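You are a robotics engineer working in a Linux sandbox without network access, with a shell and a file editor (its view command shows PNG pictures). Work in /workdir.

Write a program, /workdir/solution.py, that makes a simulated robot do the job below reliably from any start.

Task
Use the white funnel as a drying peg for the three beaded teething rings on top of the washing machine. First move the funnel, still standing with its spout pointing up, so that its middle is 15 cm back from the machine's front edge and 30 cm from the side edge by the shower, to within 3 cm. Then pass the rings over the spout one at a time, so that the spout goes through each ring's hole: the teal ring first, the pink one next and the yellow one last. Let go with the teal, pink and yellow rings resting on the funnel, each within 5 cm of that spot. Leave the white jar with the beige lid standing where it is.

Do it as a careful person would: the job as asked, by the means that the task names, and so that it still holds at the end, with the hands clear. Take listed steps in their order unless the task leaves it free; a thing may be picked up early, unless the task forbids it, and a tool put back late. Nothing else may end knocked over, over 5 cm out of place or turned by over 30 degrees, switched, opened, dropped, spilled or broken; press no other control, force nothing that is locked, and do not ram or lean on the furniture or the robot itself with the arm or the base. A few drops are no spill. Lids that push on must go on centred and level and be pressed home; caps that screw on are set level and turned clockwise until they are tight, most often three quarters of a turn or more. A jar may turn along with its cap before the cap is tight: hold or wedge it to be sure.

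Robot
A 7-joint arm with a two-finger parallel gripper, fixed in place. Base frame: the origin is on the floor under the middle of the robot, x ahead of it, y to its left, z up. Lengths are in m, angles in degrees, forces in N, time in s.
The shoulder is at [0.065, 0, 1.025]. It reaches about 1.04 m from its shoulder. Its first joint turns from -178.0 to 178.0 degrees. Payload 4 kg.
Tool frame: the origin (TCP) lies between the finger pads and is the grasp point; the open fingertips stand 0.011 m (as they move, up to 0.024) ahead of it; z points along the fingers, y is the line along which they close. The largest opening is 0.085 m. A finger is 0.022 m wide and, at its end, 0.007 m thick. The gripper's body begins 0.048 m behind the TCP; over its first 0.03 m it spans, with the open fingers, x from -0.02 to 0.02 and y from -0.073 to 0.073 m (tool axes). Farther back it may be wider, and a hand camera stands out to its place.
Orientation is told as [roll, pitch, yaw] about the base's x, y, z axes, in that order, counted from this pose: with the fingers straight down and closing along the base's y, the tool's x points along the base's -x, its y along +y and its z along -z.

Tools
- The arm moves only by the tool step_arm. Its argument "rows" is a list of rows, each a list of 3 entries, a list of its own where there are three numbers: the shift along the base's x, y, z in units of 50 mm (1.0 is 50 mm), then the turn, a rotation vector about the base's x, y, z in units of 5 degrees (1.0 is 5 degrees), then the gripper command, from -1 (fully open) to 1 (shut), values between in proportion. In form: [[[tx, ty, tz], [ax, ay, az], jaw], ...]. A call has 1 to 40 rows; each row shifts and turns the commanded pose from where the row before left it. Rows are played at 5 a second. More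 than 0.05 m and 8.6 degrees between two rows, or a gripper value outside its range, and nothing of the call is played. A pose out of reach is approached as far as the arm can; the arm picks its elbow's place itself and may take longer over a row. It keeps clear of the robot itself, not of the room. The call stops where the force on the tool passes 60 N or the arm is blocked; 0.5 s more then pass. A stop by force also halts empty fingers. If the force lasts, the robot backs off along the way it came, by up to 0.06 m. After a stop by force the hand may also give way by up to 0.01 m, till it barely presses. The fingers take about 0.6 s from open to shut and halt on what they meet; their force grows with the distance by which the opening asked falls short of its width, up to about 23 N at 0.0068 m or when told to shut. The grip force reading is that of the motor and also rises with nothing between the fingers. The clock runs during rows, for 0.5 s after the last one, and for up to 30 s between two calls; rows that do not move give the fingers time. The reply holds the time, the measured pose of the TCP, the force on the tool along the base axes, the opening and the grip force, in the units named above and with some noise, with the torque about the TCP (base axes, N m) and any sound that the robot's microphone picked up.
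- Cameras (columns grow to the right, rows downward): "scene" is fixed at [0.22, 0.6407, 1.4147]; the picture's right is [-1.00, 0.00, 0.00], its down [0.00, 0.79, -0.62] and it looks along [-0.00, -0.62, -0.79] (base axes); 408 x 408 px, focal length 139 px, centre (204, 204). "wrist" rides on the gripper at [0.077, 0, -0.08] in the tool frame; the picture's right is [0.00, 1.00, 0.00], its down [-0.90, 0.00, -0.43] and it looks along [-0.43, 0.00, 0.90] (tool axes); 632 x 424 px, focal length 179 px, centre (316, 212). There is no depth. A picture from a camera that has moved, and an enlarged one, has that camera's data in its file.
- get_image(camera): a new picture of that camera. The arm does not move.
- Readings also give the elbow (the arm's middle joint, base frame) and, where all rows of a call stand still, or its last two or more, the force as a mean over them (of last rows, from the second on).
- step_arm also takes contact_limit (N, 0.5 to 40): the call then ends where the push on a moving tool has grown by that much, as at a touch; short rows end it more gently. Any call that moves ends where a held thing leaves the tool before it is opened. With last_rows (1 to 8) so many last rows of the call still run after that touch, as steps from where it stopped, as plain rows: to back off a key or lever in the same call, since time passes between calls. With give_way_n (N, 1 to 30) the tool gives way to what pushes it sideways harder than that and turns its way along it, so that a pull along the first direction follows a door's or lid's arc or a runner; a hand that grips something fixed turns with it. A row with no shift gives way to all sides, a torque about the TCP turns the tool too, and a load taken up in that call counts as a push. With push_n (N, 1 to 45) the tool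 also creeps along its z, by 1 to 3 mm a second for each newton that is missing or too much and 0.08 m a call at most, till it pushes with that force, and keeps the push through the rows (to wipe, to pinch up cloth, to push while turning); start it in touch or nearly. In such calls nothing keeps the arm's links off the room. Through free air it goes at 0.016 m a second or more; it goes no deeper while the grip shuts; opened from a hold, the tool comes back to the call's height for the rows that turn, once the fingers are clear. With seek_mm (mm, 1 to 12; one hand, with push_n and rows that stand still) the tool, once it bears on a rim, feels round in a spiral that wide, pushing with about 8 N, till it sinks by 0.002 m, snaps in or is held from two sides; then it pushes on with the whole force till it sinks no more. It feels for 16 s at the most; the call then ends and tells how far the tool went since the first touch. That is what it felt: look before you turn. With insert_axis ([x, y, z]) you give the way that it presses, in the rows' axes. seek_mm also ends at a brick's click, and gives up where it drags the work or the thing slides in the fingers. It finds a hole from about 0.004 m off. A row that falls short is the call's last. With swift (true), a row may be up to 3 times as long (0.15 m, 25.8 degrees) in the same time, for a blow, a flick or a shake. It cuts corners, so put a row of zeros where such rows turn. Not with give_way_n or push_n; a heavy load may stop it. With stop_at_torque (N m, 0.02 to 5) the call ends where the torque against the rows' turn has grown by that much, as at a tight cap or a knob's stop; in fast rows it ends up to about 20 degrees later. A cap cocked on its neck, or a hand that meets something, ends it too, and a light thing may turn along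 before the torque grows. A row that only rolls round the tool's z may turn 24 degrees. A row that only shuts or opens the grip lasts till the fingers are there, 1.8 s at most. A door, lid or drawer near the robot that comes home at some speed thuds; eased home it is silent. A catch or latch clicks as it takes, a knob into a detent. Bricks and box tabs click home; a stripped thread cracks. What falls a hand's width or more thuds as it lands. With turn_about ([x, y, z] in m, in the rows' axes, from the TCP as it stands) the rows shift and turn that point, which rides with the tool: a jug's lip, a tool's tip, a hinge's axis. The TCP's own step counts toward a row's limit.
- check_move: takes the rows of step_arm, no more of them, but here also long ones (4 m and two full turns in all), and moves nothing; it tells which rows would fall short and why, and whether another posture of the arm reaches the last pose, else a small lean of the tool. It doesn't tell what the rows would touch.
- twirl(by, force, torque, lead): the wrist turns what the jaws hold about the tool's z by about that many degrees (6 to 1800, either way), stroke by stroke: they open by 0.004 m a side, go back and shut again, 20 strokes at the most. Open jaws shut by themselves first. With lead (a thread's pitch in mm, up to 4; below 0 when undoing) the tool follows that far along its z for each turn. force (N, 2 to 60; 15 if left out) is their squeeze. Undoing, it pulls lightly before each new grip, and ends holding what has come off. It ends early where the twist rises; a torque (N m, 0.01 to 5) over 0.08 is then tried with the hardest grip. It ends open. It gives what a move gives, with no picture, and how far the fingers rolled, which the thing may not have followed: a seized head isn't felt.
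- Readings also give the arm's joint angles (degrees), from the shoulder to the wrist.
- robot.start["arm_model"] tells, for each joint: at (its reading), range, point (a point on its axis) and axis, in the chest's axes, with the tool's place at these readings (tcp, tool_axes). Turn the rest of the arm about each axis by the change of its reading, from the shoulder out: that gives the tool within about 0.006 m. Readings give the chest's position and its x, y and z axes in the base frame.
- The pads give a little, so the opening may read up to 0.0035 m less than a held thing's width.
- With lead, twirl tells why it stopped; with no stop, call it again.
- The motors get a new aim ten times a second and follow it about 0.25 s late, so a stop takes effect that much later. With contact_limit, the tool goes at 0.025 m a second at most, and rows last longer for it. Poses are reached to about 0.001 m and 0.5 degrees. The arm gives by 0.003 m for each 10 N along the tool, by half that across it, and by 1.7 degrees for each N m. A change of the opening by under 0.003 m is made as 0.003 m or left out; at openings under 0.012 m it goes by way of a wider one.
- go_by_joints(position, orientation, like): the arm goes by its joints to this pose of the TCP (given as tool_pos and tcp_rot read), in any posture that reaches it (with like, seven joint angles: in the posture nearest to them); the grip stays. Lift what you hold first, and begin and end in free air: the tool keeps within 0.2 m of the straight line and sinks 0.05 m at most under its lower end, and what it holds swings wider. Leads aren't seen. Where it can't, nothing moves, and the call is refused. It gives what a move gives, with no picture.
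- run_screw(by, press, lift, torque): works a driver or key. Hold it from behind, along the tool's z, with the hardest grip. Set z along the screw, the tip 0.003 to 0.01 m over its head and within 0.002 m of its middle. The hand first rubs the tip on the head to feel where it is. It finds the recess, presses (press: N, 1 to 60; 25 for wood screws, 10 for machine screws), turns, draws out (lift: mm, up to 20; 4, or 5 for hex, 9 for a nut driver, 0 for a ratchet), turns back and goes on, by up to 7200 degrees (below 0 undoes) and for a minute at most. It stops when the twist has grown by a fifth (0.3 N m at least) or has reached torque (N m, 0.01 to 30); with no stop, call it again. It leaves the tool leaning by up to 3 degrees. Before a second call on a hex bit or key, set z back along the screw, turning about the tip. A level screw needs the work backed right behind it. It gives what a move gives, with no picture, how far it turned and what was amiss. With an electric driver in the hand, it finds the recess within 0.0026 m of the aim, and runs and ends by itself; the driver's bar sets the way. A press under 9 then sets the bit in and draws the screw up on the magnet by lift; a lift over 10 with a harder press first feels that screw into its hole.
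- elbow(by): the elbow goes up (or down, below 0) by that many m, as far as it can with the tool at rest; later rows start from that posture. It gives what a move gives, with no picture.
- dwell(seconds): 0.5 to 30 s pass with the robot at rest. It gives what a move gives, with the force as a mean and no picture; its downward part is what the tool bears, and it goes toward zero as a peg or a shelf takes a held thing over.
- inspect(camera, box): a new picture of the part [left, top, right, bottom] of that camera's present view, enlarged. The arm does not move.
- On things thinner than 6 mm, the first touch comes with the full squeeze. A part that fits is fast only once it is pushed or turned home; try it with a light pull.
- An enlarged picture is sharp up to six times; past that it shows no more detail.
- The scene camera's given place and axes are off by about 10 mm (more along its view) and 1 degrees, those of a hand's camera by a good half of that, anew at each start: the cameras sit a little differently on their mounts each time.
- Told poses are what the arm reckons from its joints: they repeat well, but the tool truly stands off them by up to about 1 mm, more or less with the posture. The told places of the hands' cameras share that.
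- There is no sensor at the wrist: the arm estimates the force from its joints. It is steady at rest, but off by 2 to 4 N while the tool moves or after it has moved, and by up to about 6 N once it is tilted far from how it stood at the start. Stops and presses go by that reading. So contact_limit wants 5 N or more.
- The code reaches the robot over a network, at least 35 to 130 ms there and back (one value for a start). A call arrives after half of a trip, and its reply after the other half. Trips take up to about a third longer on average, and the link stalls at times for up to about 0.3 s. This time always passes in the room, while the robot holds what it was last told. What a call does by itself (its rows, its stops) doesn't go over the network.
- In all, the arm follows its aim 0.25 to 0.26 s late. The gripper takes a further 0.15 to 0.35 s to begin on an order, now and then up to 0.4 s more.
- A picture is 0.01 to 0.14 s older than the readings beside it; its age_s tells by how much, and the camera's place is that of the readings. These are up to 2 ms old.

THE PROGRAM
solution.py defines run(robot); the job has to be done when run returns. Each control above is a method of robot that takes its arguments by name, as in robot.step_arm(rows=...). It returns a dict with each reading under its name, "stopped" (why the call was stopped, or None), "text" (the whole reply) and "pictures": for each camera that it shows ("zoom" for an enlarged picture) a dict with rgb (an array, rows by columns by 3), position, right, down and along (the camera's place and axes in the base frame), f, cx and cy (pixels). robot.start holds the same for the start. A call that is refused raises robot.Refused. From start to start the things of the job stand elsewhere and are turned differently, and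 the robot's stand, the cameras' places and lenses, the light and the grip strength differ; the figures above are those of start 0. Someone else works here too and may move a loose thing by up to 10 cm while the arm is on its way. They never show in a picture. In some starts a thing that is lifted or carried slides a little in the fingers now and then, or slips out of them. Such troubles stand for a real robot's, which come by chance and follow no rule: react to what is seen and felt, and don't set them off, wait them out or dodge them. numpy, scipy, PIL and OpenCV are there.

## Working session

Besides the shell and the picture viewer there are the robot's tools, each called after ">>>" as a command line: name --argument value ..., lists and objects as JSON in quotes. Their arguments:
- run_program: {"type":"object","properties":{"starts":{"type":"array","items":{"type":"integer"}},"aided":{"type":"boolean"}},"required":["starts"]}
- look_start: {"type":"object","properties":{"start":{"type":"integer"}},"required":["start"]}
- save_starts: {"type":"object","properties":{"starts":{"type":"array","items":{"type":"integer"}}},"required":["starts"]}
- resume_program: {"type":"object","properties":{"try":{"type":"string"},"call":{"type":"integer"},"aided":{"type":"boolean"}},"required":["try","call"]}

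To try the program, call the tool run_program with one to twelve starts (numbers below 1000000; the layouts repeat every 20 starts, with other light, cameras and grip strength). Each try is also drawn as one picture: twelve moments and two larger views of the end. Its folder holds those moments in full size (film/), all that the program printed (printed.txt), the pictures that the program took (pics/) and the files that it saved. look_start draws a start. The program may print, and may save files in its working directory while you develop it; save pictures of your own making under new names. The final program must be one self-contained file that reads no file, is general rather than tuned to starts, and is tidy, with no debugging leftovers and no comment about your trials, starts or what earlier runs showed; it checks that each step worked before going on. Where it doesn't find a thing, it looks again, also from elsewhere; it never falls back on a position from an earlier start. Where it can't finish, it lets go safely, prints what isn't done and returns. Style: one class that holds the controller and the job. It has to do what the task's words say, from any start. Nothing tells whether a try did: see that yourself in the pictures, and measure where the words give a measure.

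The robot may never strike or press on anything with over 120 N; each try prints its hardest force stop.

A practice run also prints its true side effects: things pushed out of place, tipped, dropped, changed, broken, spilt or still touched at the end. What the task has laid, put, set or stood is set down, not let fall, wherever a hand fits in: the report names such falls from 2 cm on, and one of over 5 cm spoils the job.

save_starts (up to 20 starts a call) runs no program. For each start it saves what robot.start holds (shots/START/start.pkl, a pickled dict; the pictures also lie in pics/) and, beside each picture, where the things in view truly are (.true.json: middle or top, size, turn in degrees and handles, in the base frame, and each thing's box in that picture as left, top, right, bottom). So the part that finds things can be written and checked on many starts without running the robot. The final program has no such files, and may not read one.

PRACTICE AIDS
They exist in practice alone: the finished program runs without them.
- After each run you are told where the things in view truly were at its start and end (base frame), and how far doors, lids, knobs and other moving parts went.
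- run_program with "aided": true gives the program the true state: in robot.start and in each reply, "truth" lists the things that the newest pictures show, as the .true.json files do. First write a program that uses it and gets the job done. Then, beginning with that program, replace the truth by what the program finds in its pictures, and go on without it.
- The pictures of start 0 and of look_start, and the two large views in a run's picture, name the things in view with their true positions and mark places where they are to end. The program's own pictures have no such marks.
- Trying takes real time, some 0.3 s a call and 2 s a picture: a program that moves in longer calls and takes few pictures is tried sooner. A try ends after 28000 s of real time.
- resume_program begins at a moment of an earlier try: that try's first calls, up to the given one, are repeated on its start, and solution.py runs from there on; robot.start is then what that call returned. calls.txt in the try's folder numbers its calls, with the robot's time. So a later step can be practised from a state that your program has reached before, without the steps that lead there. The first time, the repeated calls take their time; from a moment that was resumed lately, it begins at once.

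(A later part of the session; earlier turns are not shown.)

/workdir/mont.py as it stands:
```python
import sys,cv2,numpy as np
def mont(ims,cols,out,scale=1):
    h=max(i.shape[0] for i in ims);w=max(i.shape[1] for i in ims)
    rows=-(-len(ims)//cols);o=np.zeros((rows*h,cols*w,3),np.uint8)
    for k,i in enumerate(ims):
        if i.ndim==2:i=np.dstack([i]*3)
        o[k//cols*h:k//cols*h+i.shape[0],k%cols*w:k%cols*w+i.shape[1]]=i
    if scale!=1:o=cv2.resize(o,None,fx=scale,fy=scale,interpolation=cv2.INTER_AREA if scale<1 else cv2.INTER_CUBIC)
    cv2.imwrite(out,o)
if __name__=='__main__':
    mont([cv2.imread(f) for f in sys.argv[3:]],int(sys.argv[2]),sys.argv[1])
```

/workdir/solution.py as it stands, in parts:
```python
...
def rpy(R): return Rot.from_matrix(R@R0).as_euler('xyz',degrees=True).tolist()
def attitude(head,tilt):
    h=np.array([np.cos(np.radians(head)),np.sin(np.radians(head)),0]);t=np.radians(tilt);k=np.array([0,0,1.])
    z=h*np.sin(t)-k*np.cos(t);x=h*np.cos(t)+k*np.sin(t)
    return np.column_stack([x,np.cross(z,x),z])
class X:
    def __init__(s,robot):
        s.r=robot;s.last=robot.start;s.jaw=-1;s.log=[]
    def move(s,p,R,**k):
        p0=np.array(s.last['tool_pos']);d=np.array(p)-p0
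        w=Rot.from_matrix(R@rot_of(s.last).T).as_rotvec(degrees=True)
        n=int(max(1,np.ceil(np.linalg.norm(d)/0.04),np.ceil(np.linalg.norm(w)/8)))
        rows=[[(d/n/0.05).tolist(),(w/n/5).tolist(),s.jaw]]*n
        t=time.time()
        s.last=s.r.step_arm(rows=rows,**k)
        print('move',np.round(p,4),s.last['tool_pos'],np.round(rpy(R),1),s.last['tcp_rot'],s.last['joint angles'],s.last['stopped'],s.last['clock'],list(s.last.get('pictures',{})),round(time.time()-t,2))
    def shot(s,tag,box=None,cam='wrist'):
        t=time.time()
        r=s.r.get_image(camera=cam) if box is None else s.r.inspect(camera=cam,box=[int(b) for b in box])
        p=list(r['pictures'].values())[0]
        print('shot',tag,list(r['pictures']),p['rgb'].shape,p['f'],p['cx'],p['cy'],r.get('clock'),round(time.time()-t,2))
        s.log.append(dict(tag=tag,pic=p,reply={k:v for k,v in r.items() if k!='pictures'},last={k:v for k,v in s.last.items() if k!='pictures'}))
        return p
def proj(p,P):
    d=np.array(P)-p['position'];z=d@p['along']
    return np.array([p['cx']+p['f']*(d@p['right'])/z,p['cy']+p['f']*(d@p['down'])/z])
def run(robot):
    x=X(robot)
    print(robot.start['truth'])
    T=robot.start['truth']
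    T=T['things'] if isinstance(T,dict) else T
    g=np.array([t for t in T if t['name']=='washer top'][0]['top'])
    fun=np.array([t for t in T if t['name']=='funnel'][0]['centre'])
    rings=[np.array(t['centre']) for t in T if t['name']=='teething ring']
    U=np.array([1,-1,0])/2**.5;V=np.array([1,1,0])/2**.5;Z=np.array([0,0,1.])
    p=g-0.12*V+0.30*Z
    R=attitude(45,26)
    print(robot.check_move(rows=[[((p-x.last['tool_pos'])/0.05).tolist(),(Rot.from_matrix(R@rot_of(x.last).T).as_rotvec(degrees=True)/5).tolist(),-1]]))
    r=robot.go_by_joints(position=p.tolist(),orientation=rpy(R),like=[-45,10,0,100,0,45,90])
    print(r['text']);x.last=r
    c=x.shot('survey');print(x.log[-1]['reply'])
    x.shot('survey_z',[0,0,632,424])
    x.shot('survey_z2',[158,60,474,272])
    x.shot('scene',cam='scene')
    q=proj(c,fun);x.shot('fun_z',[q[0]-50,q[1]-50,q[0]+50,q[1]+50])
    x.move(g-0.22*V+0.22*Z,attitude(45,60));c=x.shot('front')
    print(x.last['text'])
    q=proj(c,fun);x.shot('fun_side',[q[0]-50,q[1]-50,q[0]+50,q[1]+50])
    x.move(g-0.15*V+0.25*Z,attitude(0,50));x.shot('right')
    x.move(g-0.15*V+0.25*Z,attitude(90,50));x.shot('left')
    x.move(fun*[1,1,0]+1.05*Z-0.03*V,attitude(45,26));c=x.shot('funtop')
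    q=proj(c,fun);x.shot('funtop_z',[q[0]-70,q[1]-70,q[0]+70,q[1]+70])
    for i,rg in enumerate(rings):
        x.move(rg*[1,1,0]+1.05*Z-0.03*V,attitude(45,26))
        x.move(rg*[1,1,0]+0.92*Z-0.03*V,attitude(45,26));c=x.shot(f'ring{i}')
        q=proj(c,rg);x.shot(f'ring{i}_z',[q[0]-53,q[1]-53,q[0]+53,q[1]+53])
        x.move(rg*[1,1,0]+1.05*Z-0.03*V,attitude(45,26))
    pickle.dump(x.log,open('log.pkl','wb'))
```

View /workdir/v/a.png

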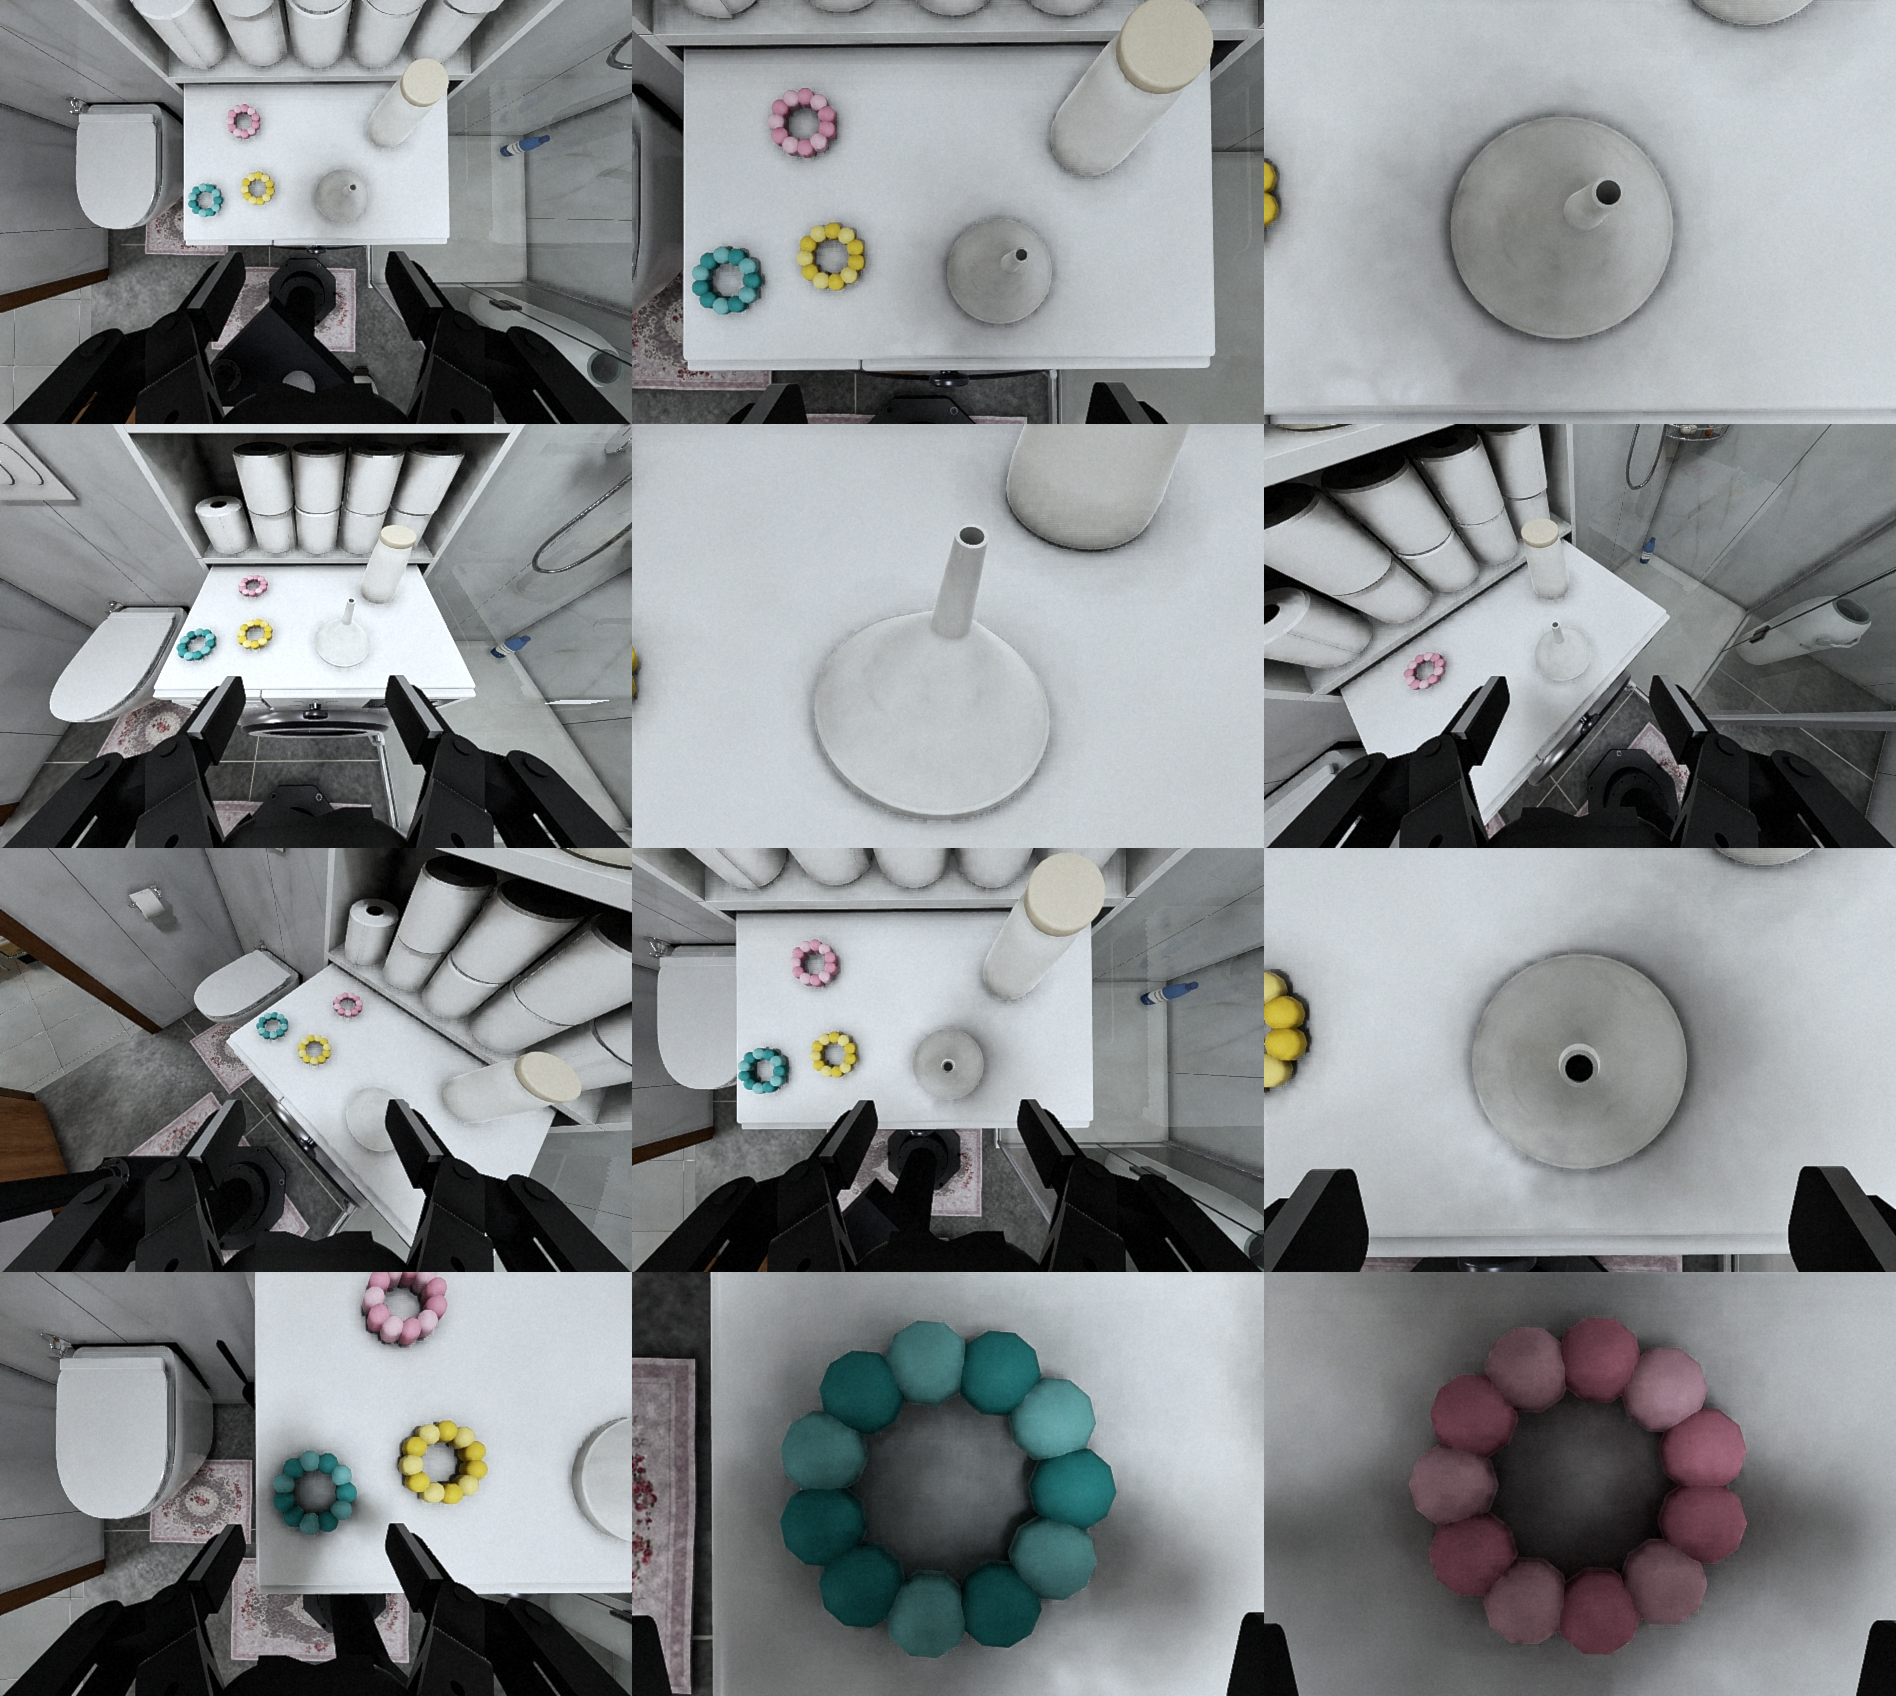

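```bash
cd /workdir; python3 - <<'EOF'
import re
s=open('solution.py').read()
s=s[:s.index('def run(robot)')]
s=s.replace("""        print('move',np.round(p,4),s.last['tool_pos'],np.round(rpy(R),1),s.last['tcp_rot'],s.last['joint angles'],s.last['stopped'],s.last['clock'],list(s.last.get('pictures',{})),round(time.time()-t,2))""","""        print('move',np.round(1000*(np.array(s.last['tool_pos'])-p),1),s.last['joint angles'],s.last['elbow'],s.last['stopped'],s.last['clock'],file=s.f)""")
s=s.replace("s.log=[]","s.log=[];s.f=open('moves.txt','w')")
s=re.sub(r"        print\('shot'.*\n","",s)
s+='''
def run(robot):
    x=X(robot)
    T=robot.start['truth']
    g=np.array([t for t in T if t['name']=='washer top'][0]['top'])
    fun=np.array([t for t in T if t['name']=='funnel'][0]['centre'])
    U=np.array([1,-1,0])/2**.5;V=np.array([1,1,0])/2**.5;Z=np.array([0,0,1.])
    S=np.array([0.065,0,0])
    rings=np.mean([t['centre'] for t in T if t['name']=='teething ring'],0)
    az=np.arctan2(*(rings-S)[1::-1])
    p=S+0.31*np.array([np.cos(az),np.sin(az),0])+1.2*Z
    p0=np.array(x.last['tool_pos'])
    x.move((p+p0)/2,attitude((180+np.degrees(az))/2,13))
    x.move(p,attitude(np.degrees(az),26))
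    r=robot.elbow(by=0.3);x.last=r;print('elbow',r['joint angles'],r['elbow'],r['clock'],r['stopped'],file=x.f)
    x.shot('first')
    x.move(g-0.06*V+0.32*Z,attitude(45,26));x.shot('survey');x.shot('survey_z',[158,106,474,318]);x.shot('scene',cam='scene')
    x.move(g+0.03*V+0.20*Z,attitude(45,50));x.shot('cal');x.shot('cal_z',[158,212,474,424])
    x.move(g-0.05*V+0.20*Z-0.1*U,attitude(105,26));x.shot('b1')
    x.move(g-0.05*V+0.30*Z,attitude(135,10));x.shot('b2')
    x.move(g-0.05*V+0.20*Z+0.05*U,attitude(45,10));x.shot('b3')
    x.move(g-0.05*V+0.20*Z-0.1*U,attitude(-15,26));x.shot('b4')
    x.move(g-0.05*V+0.30*Z,attitude(-35,10));x.shot('b5')
    x.move(fun*[1,1,0]+1.04*Z-0.035*V,attitude(45,26));c=x.shot('funtop')
    q=proj(c,fun);x.shot('funtop_z',[q[0]-105,q[1]-70,q[0]+105,q[1]+70])
    pickle.dump(x.log,open('log.pkl','wb'));x.f.close()
'''
open('solution.py','w').write(s)
EOF
```

```text
(no output)
```

>>> run_program --starts '[0,2,5,6,9,10,12,13,15,17,18,19]' --aided true

```text
start 0: the program ran to its end; ended at 24 s after 24 calls; force stops 0; side effects: none; picture: runs/003_start0/film.png
truly, at the start (base frame, m): funnel middle [0.614, 0.384, 0.912], turned -44.0 degrees; washer top top [0.5, 0.363, 0.85], turned -45.0 degrees; teething ring middle [0.317, 0.477, 0.858], turned 135.0 degrees; teething ring middle [0.416, 0.607, 0.858], turned -176.0 degrees; teething ring middle [0.382, 0.327, 0.858], turned -45.0 degrees; scent bead jar middle [0.69, 0.246, 0.917], turned -112.0 degrees; detergent drawer middle [0.302, 0.464, 0.764], slid to 0.0 (shut 0.0, open 0.17)
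truly, at the end (base frame, m): funnel middle [0.614, 0.384, 0.912], turned -44.0 degrees; washer top top [0.5, 0.363, 0.85], turned -45.0 degrees; teething ring middle [0.317, 0.477, 0.858], turned 135.0 degrees; teething ring middle [0.416, 0.607, 0.858], turned -176.0 degrees; teething ring middle [0.382, 0.327, 0.858], turned -45.0 degrees; scent bead jar middle [0.69, 0.246, 0.917], turned -112.0 degrees; jar lid middle [0.69, 0.246, 0.991], turned -112.0 degrees; toilet roll middle [0.78, 0.466, 1.027], turned 147.0 degrees; toilet roll middle [0.702, 0.552, 1.027], turned 53.0 degrees; toilet roll middle [0.778, 0.467, 0.929], turned 100.0 degrees; toilet roll middle [0.697, 0.55, 0.929], turned 6.0 degrees; toilet roll middle [0.712, 0.542, 1.172], turned -25.0 degrees; toilet roll middle [0.615, 0.629, 1.027], turned -41.0 degrees; toilet roll middle [0.864, 0.383, 1.027], turned -119.0 degrees; toilet roll middle [0.866, 0.388, 0.929], turned -166.0 degrees; toilet roll middle [0.618, 0.636, 0.929], turned -88.0 degrees
truly, parts that move: detergent drawer slides from 0 (shut) to 170 (open) mm: 0 at the start, 0 to 0 on the way, 0 at the end; washer program dial turns from 0 (shut) to 310 (open) degrees: 0 at the start, 0 to 0 on the way, 0 at the end

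start 2: the program ran to its end; ended at 27 s after 24 calls; force stops 0; side effects: none; picture: runs/003_start2/film.png
truly, at the start (base frame, m): funnel middle [0.621, 0.137, 0.912], turned -142.0 degrees; washer top top [0.465, 0.327, 0.85], turned -45.0 degrees; teething ring middle [0.242, 0.423, 0.858], turned 59.0 degrees; teething ring middle [0.332, 0.543, 0.858], turned -113.0 degrees; teething ring middle [0.334, 0.371, 0.858], turned 70.0 degrees; scent bead jar middle [0.709, 0.228, 0.917], turned -50.0 degrees; washer program dial middle [0.342, 0.205, 0.783], turned to 0.0 degrees (shut 0.0, open 310.0); detergent drawer middle [0.267, 0.429, 0.764], slid to 0.0 (shut 0.0, open 0.17)
truly, at the end (base frame, m): funnel middle [0.621, 0.137, 0.912], turned -142.0 degrees; washer top top [0.465, 0.327, 0.85], turned -45.0 degrees; teething ring middle [0.242, 0.423, 0.858], turned 59.0 degrees; teething ring middle [0.332, 0.543, 0.858], turned -113.0 degrees; teething ring middle [0.334, 0.371, 0.858], turned 70.0 degrees; scent bead jar middle [0.709, 0.228, 0.917], turned -50.0 degrees; jar lid middle [0.709, 0.228, 0.991], turned -50.0 degrees; toilet roll middle [0.829, 0.348, 1.027], turned -119.0 degrees; toilet roll middle [0.744, 0.431, 1.027], turned 147.0 degrees; toilet roll middle [0.831, 0.353, 0.929], turned -166.0 degrees; toilet roll middle [0.743, 0.432, 0.929], turned 100.0 degrees; washer program dial middle [0.342, 0.205, 0.783], turned to 0.0 degrees (shut 0.0, open 310.0); toilet roll middle [0.667, 0.517, 1.027], turned 53.0 degrees; toilet roll middle [0.662, 0.515, 0.929], turned 6.0 degrees; toilet roll middle [0.677, 0.506, 1.172], turned -25.0 degrees
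truly, parts that move: washer program dial turns from 0 (shut) to 310 (open) degrees: 0 at the start, 0 to 0 on the way, 0 at the end; detergent drawer slides from 0 (shut) to 170 (open) mm: 0 at the start, 0 to 0 on the way, 0 at the end

start 5: the program ran to its end; ended at 26 s after 24 calls; force stops 0; side effects: none; picture: runs/003_start5/film.png
truly, at the start (base frame, m): funnel middle [0.577, 0.129, 0.912], turned 139.0 degrees; washer top top [0.465, 0.327, 0.85], turned -45.0 degrees; teething ring middle [0.228, 0.459, 0.858], turned -63.0 degrees; teething ring middle [0.315, 0.528, 0.858], turned 29.0 degrees; teething ring middle [0.296, 0.356, 0.858], turned 177.0 degrees; scent bead jar middle [0.631, 0.289, 0.917], turned 37.0 degrees; jar lid middle [0.631, 0.289, 0.991], turned 37.0 degrees; washer temperature button middle [0.448, 0.12, 0.758], slid to -0.0 (shut 0.0, open 0.003)
truly, at the end (base frame, m): funnel middle [0.577, 0.129, 0.912], turned 139.0 degrees; washer top top [0.465, 0.327, 0.85], turned -45.0 degrees; teething ring middle [0.228, 0.459, 0.858], turned -63.0 degrees; teething ring middle [0.315, 0.528, 0.858], turned 29.0 degrees; teething ring middle [0.296, 0.356, 0.858], turned 177.0 degrees; scent bead jar middle [0.631, 0.289, 0.917], turned 37.0 degrees; jar lid middle [0.631, 0.289, 0.991], turned 37.0 degrees; washer program dial middle [0.342, 0.205, 0.783], turned to 0.0 degrees (shut 0.0, open 310.0); toilet roll middle [0.829, 0.348, 1.027], turned -119.0 degrees; toilet roll middle [0.744, 0.431, 1.027], turned 147.0 degrees; toilet roll middle [0.831, 0.353, 0.929], turned -166.0 degrees; toilet roll middle [0.743, 0.432, 0.929], turned 100.0 degrees; toilet roll middle [0.667,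 0.517, 1.027], turned 53.0 degrees; toilet roll middle [0.662, 0.515, 0.929], turned 6.0 degrees; toilet roll middle [0.677, 0.506, 1.172], turned -25.0 degrees
truly, parts that move: washer temperature button slides from 0 (shut) to 3 (open) mm: -0 at the start, -0 to -0 on the way, -0 at the end; washer program dial turns from 0 (shut) to 310 (open) degrees: 0 at the start, 0 to 0 on the way, 0 at the end

start 6: the program ran to its end; ended at 26 s after 24 calls; force stops 0; side effects: none; picture: runs/003_start6/film.png
truly, at the start (base frame, m): funnel middle [0.416, 0.179, 0.912], turned 141.0 degrees; washer top top [0.394, 0.327, 0.85], turned -45.0 degrees; teething ring middle [0.206, 0.467, 0.858], turned -47.0 degrees; teething ring middle [0.35, 0.559, 0.858], turned -2.0 degrees; teething ring middle [0.264, 0.372, 0.858], turned -93.0 degrees; scent bead jar middle [0.6, 0.264, 0.917], turned 102.0 degrees; jar lid middle [0.6, 0.264, 0.991], turned 102.0 degrees; washer program dial middle [0.271, 0.205, 0.783], turned to 0.0 degrees (shut 0.0, open 310.0); toilet roll middle [0.758, 0.348, 1.027], turned -119.0 degrees; toilet roll middle [0.674, 0.431, 1.027], turned 147.0 degrees
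truly, at the end (base frame, m): funnel middle [0.416, 0.179, 0.912], turned 141.0 degrees; washer top top [0.394, 0.327, 0.85], turned -45.0 degrees; teething ring middle [0.206, 0.467, 0.858], turned -47.0 degrees; teething ring middle [0.35, 0.559, 0.858], turned -2.0 degrees; teething ring middle [0.264, 0.372, 0.858], turned -93.0 degrees; scent bead jar middle [0.6, 0.264, 0.917], turned 102.0 degrees; jar lid middle [0.6, 0.264, 0.991], turned 102.0 degrees; washer program dial middle [0.271, 0.205, 0.783], turned to 0.0 degrees (shut 0.0, open 310.0); toilet roll middle [0.674, 0.431, 1.027], turned 147.0 degrees; toilet roll middle [0.672, 0.432, 0.929], turned 100.0 degrees; toilet roll middle [0.758, 0.348, 1.027], turned -119.0 degrees; toilet roll middle [0.591, 0.515, 0.929], turned 6.0 degrees; toilet roll middle [0.76, 0.353, 0.929], turned -166.0 degrees
truly, parts that move: washer program dial turns from 0 (shut) to 310 (open) degrees: 0 at the start, 0 to 0 on the way, 0 at the end

start 9: the program ran to its end; ended at 26 s after 24 calls; force stops 0; side effects: none; picture: runs/003_start9/film.png
truly, at the start (base frame, m): funnel middle [0.489, 0.183, 0.912], turned 138.0 degrees; washer top top [0.429, 0.292, 0.85], turned -45.0 degrees; teething ring middle [0.246, 0.438, 0.858], turned -156.0 degrees; teething ring middle [0.391, 0.476, 0.858], turned -9.0 degrees; teething ring middle [0.345, 0.383, 0.858], turned 131.0 degrees; scent bead jar middle [0.629, 0.132, 0.917], turned 138.0 degrees; jar lid middle [0.629, 0.132, 0.991], turned 138.0 degrees; washer program dial middle [0.306, 0.169, 0.783], turned to 0.0 degrees (shut 0.0, open 310.0); toilet roll middle [0.793, 0.313, 1.027], turned -119.0 degrees; toilet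 roll middle [0.709, 0.395, 1.027], turned 147.0 degrees
truly, at the end (base frame, m): funnel middle [0.489, 0.183, 0.912], turned 138.0 degrees; washer top top [0.429, 0.292, 0.85], turned -45.0 degrees; teething ring middle [0.246, 0.438, 0.858], turned -156.0 degrees; teething ring middle [0.391, 0.476, 0.858], turned -9.0 degrees; teething ring middle [0.345, 0.383, 0.858], turned 131.0 degrees; scent bead jar middle [0.629, 0.132, 0.917], turned 138.0 degrees; jar lid middle [0.629, 0.132, 0.991], turned 138.0 degrees; washer program dial middle [0.306, 0.169, 0.783], turned to 0.0 degrees (shut 0.0, open 310.0); toilet roll middle [0.709, 0.395, 1.027], turned 147.0 degrees; toilet roll middle [0.708, 0.397, 0.929], turned 100.0 degrees; toilet roll middle [0.793, 0.313, 1.027], turned -119.0 degrees; toilet roll middle [0.631, 0.482, 1.027], turned 53.0 degrees; toilet roll middle [0.626, 0.479, 0.929], turned 6.0 degrees; toilet roll middle [0.642, 0.471, 1.172], turned -25.0 degrees; toilet roll middle [0.795, 0.318, 0.929], turned -166.0 degrees; toilet roll middle [0.544, 0.559, 1.027], turned -41.0 degrees
truly, parts that move: washer program dial turns from 0 (shut) to 310 (open) degrees: 0 at the start, 0 to 0 on the way, 0 at the end

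start 10: the program ran to its end; ended at 24 s after 24 calls; force stops 0; side effects: none; picture: runs/003_start10/film.png
truly, at the start (base frame, m): funnel middle [0.619, 0.221, 0.912], turned 103.0 degrees; washer top top [0.5, 0.363, 0.85], turned -45.0 degrees; teething ring middle [0.259, 0.494, 0.858], turned 39.0 degrees; teething ring middle [0.353, 0.555, 0.858], turned -5.0 degrees; teething ring middle [0.382, 0.433, 0.858], turned -124.0 degrees; scent bead jar middle [0.696, 0.347, 0.917], turned 47.0 degrees; washer program dial middle [0.377, 0.24, 0.783], turned to 0.0 degrees (shut 0.0, open 310.0); jar lid middle [0.696, 0.347, 0.991], turned 47.0 degrees; detergent drawer middle [0.302, 0.464, 0.764], slid to 0.0 (shut 0.0, open 0.17)
truly, at the end (base frame, m): funnel middle [0.619, 0.221, 0.912], turned 103.0 degrees; washer top top [0.5, 0.363, 0.85], turned -45.0 degrees; teething ring middle [0.259, 0.494, 0.858], turned 39.0 degrees; teething ring middle [0.353, 0.555, 0.858], turned -5.0 degrees; teething ring middle [0.382, 0.433, 0.858], turned -124.0 degrees; scent bead jar middle [0.696, 0.347, 0.917], turned 47.0 degrees; jar lid middle [0.696, 0.347, 0.991], turned 47.0 degrees; toilet roll middle [0.78, 0.466, 1.027], turned 147.0 degrees; toilet roll middle [0.864, 0.383, 1.027], turned -119.0 degrees; washer program dial middle [0.377, 0.24, 0.783], turned to 0.0 degrees (shut 0.0, open 310.0); toilet roll middle [0.778, 0.467, 0.929], turned 100.0 degrees; toilet roll middle [0.866, 0.388, 0.929], turned -166.0 degrees; toilet roll middle [0.702, 0.552, 1.027], turned 53.0 degrees; toilet roll middle [0.697, 0.55, 0.929], turned 6.0 degrees; toilet roll middle [0.712, 0.542, 1.172], turned -25.0 degrees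; toilet roll middle [0.615, 0.629, 1.027], turned -41.0 degrees
truly, parts that move: washer program dial turns from 0 (shut) to 310 (open) degrees: 0 at the start, 0 to 0 on the way, 0 at the end; detergent drawer slides from 0 (shut) to 170 (open) mm: 0 at the start, 0 to 0 on the way, 0 at the end

start 12: the program ran to its end; ended at 25 s after 24 calls; force stops 0; side effects: none; picture: runs/003_start12/film.png
truly, at the start (base frame, m): funnel middle [0.646, 0.122, 0.912], turned 134.0 degrees; washer top top [0.5, 0.292, 0.85], turned -45.0 degrees; teething ring middle [0.274, 0.423, 0.858], turned 165.0 degrees; teething ring middle [0.441, 0.396, 0.858], turned 124.0 degrees; teething ring middle [0.361, 0.279, 0.858], turned 141.0 degrees; scent bead jar middle [0.606, 0.351, 0.917], turned 48.0 degrees; detergent drawer middle [0.302, 0.393, 0.764], slid to 0.0 (shut 0.0, open 0.17)
truly, at the end (base frame, m): funnel middle [0.646, 0.122, 0.912], turned 134.0 degrees; washer top top [0.5, 0.292, 0.85], turned -45.0 degrees; teething ring middle [0.274, 0.423, 0.858], turned 165.0 degrees; teething ring middle [0.441, 0.396, 0.858], turned 124.0 degrees; teething ring middle [0.361, 0.279, 0.858], turned 141.0 degrees; scent bead jar middle [0.606, 0.351, 0.917], turned 48.0 degrees; jar lid middle [0.606, 0.351, 0.991], turned 48.0 degrees; toilet roll middle [0.864, 0.312, 1.027], turned -119.0 degrees; toilet roll middle [0.866, 0.317, 0.929], turned -166.0 degrees; toilet roll middle [0.778, 0.397, 0.929], turned 100.0 degrees; washer program dial middle [0.377, 0.169, 0.783], turned to 0.0 degrees (shut 0.0, open 310.0); toilet roll middle [0.702, 0.482, 1.027], turned 53.0 degrees; toilet roll middle [0.697, 0.479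, 0.929], turned 6.0 degrees; toilet roll middle [0.713, 0.471, 1.172], turned -25.0 degrees
truly, parts that move: detergent drawer slides from 0 (shut) to 170 (open) mm: 0 at the start, 0 to 0 on the way, 0 at the end; washer program dial turns from 0 (shut) to 310 (open) degrees: 0 at the start, 0 to 0 on the way, 0 at the end

start 13: the program ran to its end; ended at 26 s after 24 calls; force stops 0; side effects: none; picture: runs/003_start13/film.png
truly, at the start (base frame, m): funnel middle [0.667, 0.127, 0.912], turned -130.0 degrees; washer top top [0.535, 0.327, 0.85], turned -45.0 degrees; teething ring middle [0.312, 0.446, 0.858], turned 178.0 degrees; teething ring middle [0.51, 0.539, 0.858], turned 87.0 degrees; teething ring middle [0.411, 0.294, 0.858], turned 129.0 degrees; scent bead jar middle [0.707, 0.31, 0.917], turned 99.0 degrees; washer program dial middle [0.412, 0.205, 0.783], turned to 0.0 degrees (shut 0.0, open 310.0); jar lid middle [0.707, 0.31, 0.991], turned 99.0 degrees
truly, at the end (base frame, m): funnel middle [0.667, 0.127, 0.912], turned -130.0 degrees; washer top top [0.535, 0.327, 0.85], turned -45.0 degrees; teething ring middle [0.312, 0.446, 0.858], turned 178.0 degrees; teething ring middle [0.51, 0.539, 0.858], turned 87.0 degrees; teething ring middle [0.411, 0.294, 0.858], turned 129.0 degrees; scent bead jar middle [0.707, 0.31, 0.917], turned 99.0 degrees; jar lid middle [0.707, 0.31, 0.991], turned 99.0 degrees; toilet roll middle [0.899, 0.348, 1.027], turned -119.0 degrees; washer program dial middle [0.412, 0.205, 0.783], turned to 0.0 degrees (shut 0.0, open 310.0); toilet roll middle [0.815, 0.431, 1.027], turned 147.0 degrees; toilet roll middle [0.901, 0.353, 0.929], turned -166.0 degrees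; toilet roll middle [0.814, 0.432, 0.929], turned 100.0 degrees; toilet roll middle [0.737, 0.517, 1.027], turned 53.0 degrees; toilet roll middle [0.732, 0.515, 0.929], turned 6.0 degrees; toilet roll middle [0.748, 0.506, 1.172], turned -25.0 degrees
truly, parts that move: washer program dial turns from 0 (shut) to 310 (open) degrees: 0 at the start, 0 to 0 on the way, 0 at the end; detergent drawer slides from 0 (shut) to 170 (open) mm: 0 at the start, 0 to 0 on the way, 0 at the end

start 15: the program ran to its end; ended at 26 s after 24 calls; force stops 0; side effects: none; picture: runs/003_start15/film.png
truly, at the start (base frame, m): funnel middle [0.505, 0.204, 0.912], turned 44.0 degrees; washer top top [0.394, 0.327, 0.85], turned -45.0 degrees; teething ring middle [0.181, 0.433, 0.858], turned -106.0 degrees; teething ring middle [0.254, 0.545, 0.858], turned -175.0 degrees; teething ring middle [0.297, 0.269, 0.858], turned 147.0 degrees; scent bead jar middle [0.508, 0.382, 0.917], turned 41.0 degrees; jar lid middle [0.508, 0.382, 0.991], turned 41.0 degrees; toilet roll middle [0.606, 0.506, 1.172], turned -25.0 degrees; toilet roll middle [0.503, 0.6, 1.172], turned -72.0 degrees; toilet roll middle [0.596, 0.517, 1.027], turned 53.0 degrees; toilet roll middle [0.509, 0.594, 1.027], turned -41.0 degrees; toilet roll middle [0.674, 0.431, 1.027], turned 147.0 degrees; washer program dial middle [0.271, 0.205, 0.783], turned to 0.0 degrees (shut 0.0, open 310.0); toilet roll middle [0.591, 0.515, 0.929], turned 6.0 degrees; toilet roll middle [0.512, 0.6, 0.929], turned -88.0 degrees; toilet roll middle [0.672, 0.432, 0.929], turned 100.0 degrees
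truly, at the end (base frame, m): funnel middle [0.505, 0.204, 0.912], turned 44.0 degrees; washer top top [0.394, 0.327, 0.85], turned -45.0 degrees; teething ring middle [0.181, 0.433, 0.858], turned -106.0 degrees; teething ring middle [0.254, 0.545, 0.858], turned -175.0 degrees; teething ring middle [0.297, 0.269, 0.858], turned 147.0 degrees; scent bead jar middle [0.508, 0.382, 0.917], turned 41.0 degrees; jar lid middle [0.508, 0.382, 0.991], turned 41.0 degrees; toilet roll middle [0.674, 0.431, 1.027], turned 147.0 degrees; toilet roll middle [0.758, 0.348, 1.027], turned -119.0 degrees; washer program dial middle [0.271, 0.205, 0.783], turned to 0.0 degrees (shut 0.0, open 310.0); toilet roll middle [0.672, 0.432, 0.929], turned 100.0 degrees; toilet roll middle [0.76, 0.353, 0.929], turned -166.0 degrees; toilet roll middle [0.596, 0.517, 1.027], turned 53.0 degrees; toilet roll middle [0.591, 0.515, 0.929], turned 6.0 degrees; toilet roll middle [0.606, 0.506, 1.172], turned -25.0 degrees; toilet roll middle [0.509, 0.594, 1.027], turned -41.0 degrees
truly, parts that move: washer program dial turns from 0 (shut) to 310 (open) degrees: 0 at the start, 0 to 0 on the way, 0 at the end

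start 17: the program ran to its end; ended at 26 s after 24 calls; force stops 0; side effects: none; picture: runs/003_start17/film.png
truly, at the start (base frame, m): funnel middle [0.58, 0.156, 0.912], turned -135.0 degrees; washer top top [0.5, 0.292, 0.85], turned -45.0 degrees; teething ring middle [0.293, 0.378, 0.858], turned 170.0 degrees; teething ring middle [0.449, 0.431, 0.858], turned 152.0 degrees; teething ring middle [0.366, 0.277, 0.858], turned -46.0 degrees; scent bead jar middle [0.706, 0.228, 0.917], turned -88.0 degrees; jar lid middle [0.706, 0.228, 0.991], turned -88.0 degrees; washer temperature button middle [0.484, 0.085, 0.758], slid to -0.0 (shut 0.0, open 0.003); washer start button middle [0.564, 0.005, 0.758], slid to -0.0 (shut 0.0, open 0.003); washer program dial middle [0.377, 0.169, 0.783], turned to 0.0 degrees (shut 0.0, open 310.0)
truly, at the end (base frame, m): funnel middle [0.58, 0.156, 0.912], turned -135.0 degrees; washer top top [0.5, 0.292, 0.85], turned -45.0 degrees; teething ring middle [0.293, 0.378, 0.858], turned 170.0 degrees; teething ring middle [0.449, 0.431, 0.858], turned 152.0 degrees; teething ring middle [0.366, 0.277, 0.858], turned -46.0 degrees; scent bead jar middle [0.706, 0.228, 0.917], turned -88.0 degrees; jar lid middle [0.706, 0.228, 0.991], turned -88.0 degrees; washer program dial middle [0.377, 0.169, 0.783], turned to 0.0 degrees (shut 0.0, open 310.0); toilet roll middle [0.778, 0.397, 0.929], turned 100.0 degrees; toilet roll middle [0.866, 0.318, 0.929], turned -166.0 degrees; toilet roll middle [0.697, 0.479, 0.929], turned 6.0 degrees
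truly, parts that move: washer temperature button slides from 0 (shut) to 3 (open) mm: -0 at the start, -0 to -0 on the way, -0 at the end; washer start button slides from 0 (shut) to 3 (open) mm: -0 at the start, -0 to -0 on the way, -0 at the end; washer program dial turns from 0 (shut) to 310 (open) degrees: 0 at the start, 0 to 0 on the way, 0 at the end

start 18: the program ran to its end; ended at 27 s after 24 calls; force stops 0; side effects: none; picture: runs/003_start18/film.png
truly, at the start (base frame, m): funnel middle [0.474, 0.313, 0.912], turned 135.0 degrees; washer top top [0.464, 0.398, 0.85], turned -45.0 degrees; teething ring middle [0.241, 0.545, 0.858], turned -163.0 degrees; teething ring middle [0.387, 0.537, 0.858], turned 107.0 degrees; teething ring middle [0.34, 0.443, 0.858], turned -139.0 degrees; scent bead jar middle [0.718, 0.313, 0.917], turned -5.0 degrees; jar lid middle [0.718, 0.313, 0.991], turned -5.0 degrees; washer start button middle [0.528, 0.111, 0.758], slid to -0.0 (shut 0.0, open 0.003); washer temperature button middle [0.448, 0.191, 0.758], slid to -0.0 (shut 0.0, open 0.003); washer program dial middle [0.342, 0.275, 0.783], turned to 0.0 degrees (shut 0.0, open 310.0)
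truly, at the end (base frame, m): funnel middle [0.474, 0.313, 0.912], turned 135.0 degrees; washer top top [0.464, 0.398, 0.85], turned -45.0 degrees; teething ring middle [0.241, 0.545, 0.858], turned -163.0 degrees; teething ring middle [0.387, 0.537, 0.858], turned 107.0 degrees; teething ring middle [0.34, 0.443, 0.858], turned -139.0 degrees; scent bead jar middle [0.718, 0.313, 0.917], turned -5.0 degrees; jar lid middle [0.718, 0.313, 0.991], turned -5.0 degrees; washer program dial middle [0.342, 0.275, 0.783], turned to 0.0 degrees (shut 0.0, open 310.0); toilet roll middle [0.744, 0.501, 1.027], turned 147.0 degrees; toilet roll middle [0.667, 0.588, 1.027], turned 53.0 degrees; toilet roll middle [0.743, 0.503, 0.929], turned 100.0 degrees; toilet roll middle [0.662, 0.586, 0.929], turned 6.0 degrees; toilet roll middle [0.677, 0.577, 1.172], turned -25.0 degrees; toilet roll middle [0.58, 0.665, 1.027], turned -41.0 degrees; toilet roll middle [0.829, 0.419, 1.027], turned -119.0 degrees; toilet roll middle [0.831, 0.424, 0.929], turned -166.0 degrees
truly, parts that move: washer start button slides from 0 (shut) to 3 (open) mm: -0 at the start, -0 to -0 on the way, -0 at the end; washer temperature button slides from 0 (shut) to 3 (open) mm: -0 at the start, -0 to -0 on the way, -0 at the end; washer program dial turns from 0 (shut) to 310 (open) degrees: 0 at the start, 0 to 0 on the way, 0 at the end

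start 19: the program ran to its end; ended at 24 s after 24 calls; force stops 0; side effects: none; picture: runs/003_start19/film.png
truly, at the start (base frame, m): funnel middle [0.626, 0.289, 0.912], turned -49.0 degrees; washer top top [0.535, 0.327, 0.85], turned -45.0 degrees; teething ring middle [0.311, 0.414, 0.858], turned 86.0 degrees; teething ring middle [0.423, 0.593, 0.858], turned 22.0 degrees; teething ring middle [0.405, 0.465, 0.858], turned 119.0 degrees; scent bead jar middle [0.748, 0.235, 0.917], turned 53.0 degrees; washer program dial middle [0.412, 0.205, 0.783], turned to 0.0 degrees (shut 0.0, open 310.0)
truly, at the end (base frame, m): funnel middle [0.647, 0.342, 0.912], turned -49.0 degrees; washer top top [0.535, 0.327, 0.85], turned -45.0 degrees; teething ring middle [0.311, 0.414, 0.858], turned 86.0 degrees; teething ring middle [0.423, 0.593, 0.858], turned 22.0 degrees; teething ring middle [0.405, 0.465, 0.858], turned 119.0 degrees; scent bead jar middle [0.748, 0.235, 0.917], turned 53.0 degrees; jar lid middle [0.748, 0.235, 0.991], turned 53.0 degrees; toilet roll middle [0.815, 0.431, 1.027], turned 147.0 degrees; toilet roll middle [0.737, 0.517, 1.027], turned 53.0 degrees; toilet roll middle [0.814, 0.432, 0.929], turned 100.0 degrees; toilet roll middle [0.732, 0.515, 0.929], turned 6.0 degrees; toilet roll middle [0.899, 0.348, 1.027], turned -119.0 degrees; washer program dial middle [0.412, 0.205, 0.783], turned to 0.0 degrees (shut 0.0, open 310.0); toilet roll middle [0.901, 0.353, 0.929], turned -166.0 degrees; toilet roll middle [0.65, 0.594, 1.027], turned -41.0 degrees; toilet roll middle [0.654, 0.6, 0.929], turned -88.0 degrees
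truly, parts that move: washer program dial turns from 0 (shut) to 310 (open) degrees: 0 at the start, 0 to 0 on the way, 0 at the end; detergent drawer slides from 0 (shut) to 170 (open) mm: 0 at the start, 0 to 0 on the way, 0 at the end
```

```bash
cd /workdir; for s in 5 9; do cat runs/003_start$s/moves.txt; echo; done; python3 -c "
import pickle,cv2,glob
from mont import mont
ims=[]
for s in (0,2,5,6,9,10,12,13,15,17,18,19):
    L=pickle.load(open(f'runs/003_start{s}/log.pkl','rb'))
    ims+= [l['pic']['rgb'][...,::-1] for l in L if l['tag'] in('cal',)]
mont(ims,3,'v/a.png')
"
```

```text
move [ 0.1 -0.4  0.9] [86.0, -13.1, 54.1, 87.6, -2.5, 100.0, 88.9] [0.0619, -0.0909, 1.4361] None 2.2
move [ 0.1  1.2 -0.6] [58.4, -18.2, -2.4, 98.3, -2.4, 74.0, 4.3] [-0.0039, -0.115, 1.4249] None 4.3
elbow [58.5, -18.4, -2.0, 98.6, -2.8, 73.8, 4.4] [-0.0049, -0.1161, 1.424] 5.2 None
move [ 0.2 -0.3  0.1] [46.9, 1.5, 12.2, 87.9, -5.0, 65.2, 11.3] [0.0721, 0.005, 1.4451] None 7.8
move [ 0.6  0.4 -0.8] [16.1, 10.4, -21.4, 118.1, -55.4, 4.4, 63.2] [0.1319, 0.015, 1.4388] None 11.2
move [ 0.3 -1.2  0.2] [20.4, 16.2, -18.7, 93.4, -20.9, 62.4, 75.6] [0.1699, 0.035, 1.4288] None 13.7
move [-0.2  0.9  1. ] [21.0, 24.9, -19.6, 57.6, -2.1, 99.6, 95.4] [0.2259, 0.0569, 1.407] None 15.4
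move [0.4 0.2 0.3] [28.7, 16.8, -2.6, 86.7, -1.6, 66.7, 14.5] [0.1689, 0.0531, 1.4279] None 18.6
move [-0.2 -0.4  0.2] [92.2, 19.6, 35.3, 90.7, 14.8, 66.1, -79.2] [0.061, 0.1448, 1.4201] None 21.0
move [-0.3 -0.   0.1] [67.6, 22.0, 38.5, 64.3, -4.3, 94.1, -67.0] [0.1279, 0.1469, 1.4131] None 22.4
move [ 0.7  0.4 -0.4] [6.3, 14.2, 6.5, 97.3, -25.1, 52.1, 57.4] [0.164, 0.006, 1.4329] None 25.7

move [-0.7  0.8 -0.6] [-48.1, 12.2, -78.8, 85.7, -0.9, 91.8, 88.9] [0.1081, -0.0691, 1.437] None 2.2
move [-0.3 -0.   0.5] [-13.6, -27.0, -32.8, 97.6, -30.3, 84.1, 37.0] [-0.13, 0.039, 1.3981] None 6.3
elbow [-13.4, -26.9, -32.6, 97.6, -30.3, 84.1, 37.3] [-0.1301, 0.039, 1.3989] 7.2 None
move [0.7 0.  0.1] [-26.7, -6.5, -50.9, 92.9, -15.4, 67.2, 22.8] [0.01, 0.0169, 1.442] None 8.9
move [-0.1  0.2 -0.3] [-21.3, 7.6, -59.3, 124.4, -20.5, 2.6, 30.1] [0.1041, -0.026, 1.4429] None 11.1
move [ 0.2 -0.4  0.1] [-20.9, 23.1, -73.9, 101.0, 0.8, 56.9, 56.1] [0.2051, -0.0659, 1.4139] None 13.8
move [-0.5  0.4 -0.4] [-8.1, 30.0, -71.6, 67.5, 18.5, 98.9, 78.1] [0.262, -0.038, 1.3921] None 15.5
move [-0.1 -0.8  0.2] [-8.6, 16.0, -48.4, 93.6, 11.6, 66.4, 3.6] [0.1689, -0.024, 1.4312] None 18.7
move [1.1 0.7 1. ] [55.3, 13.5, -18.4, 97.0, 32.3, 72.0, -98.8] [0.119, 0.076, 1.434] None 21.3
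move [-0.4 -0.9 -0.8] [36.7, 13.3, -10.3, 73.4, 11.9, 92.0, -81.5] [0.1399, 0.0531, 1.4351] None 23.0
move [1.  0.3 0.4] [-1.7, 4.2, -14.1, 109.6, -17.7, 45.4, 43.2] [0.0891, -0.0059, 1.445] None 26.1
```

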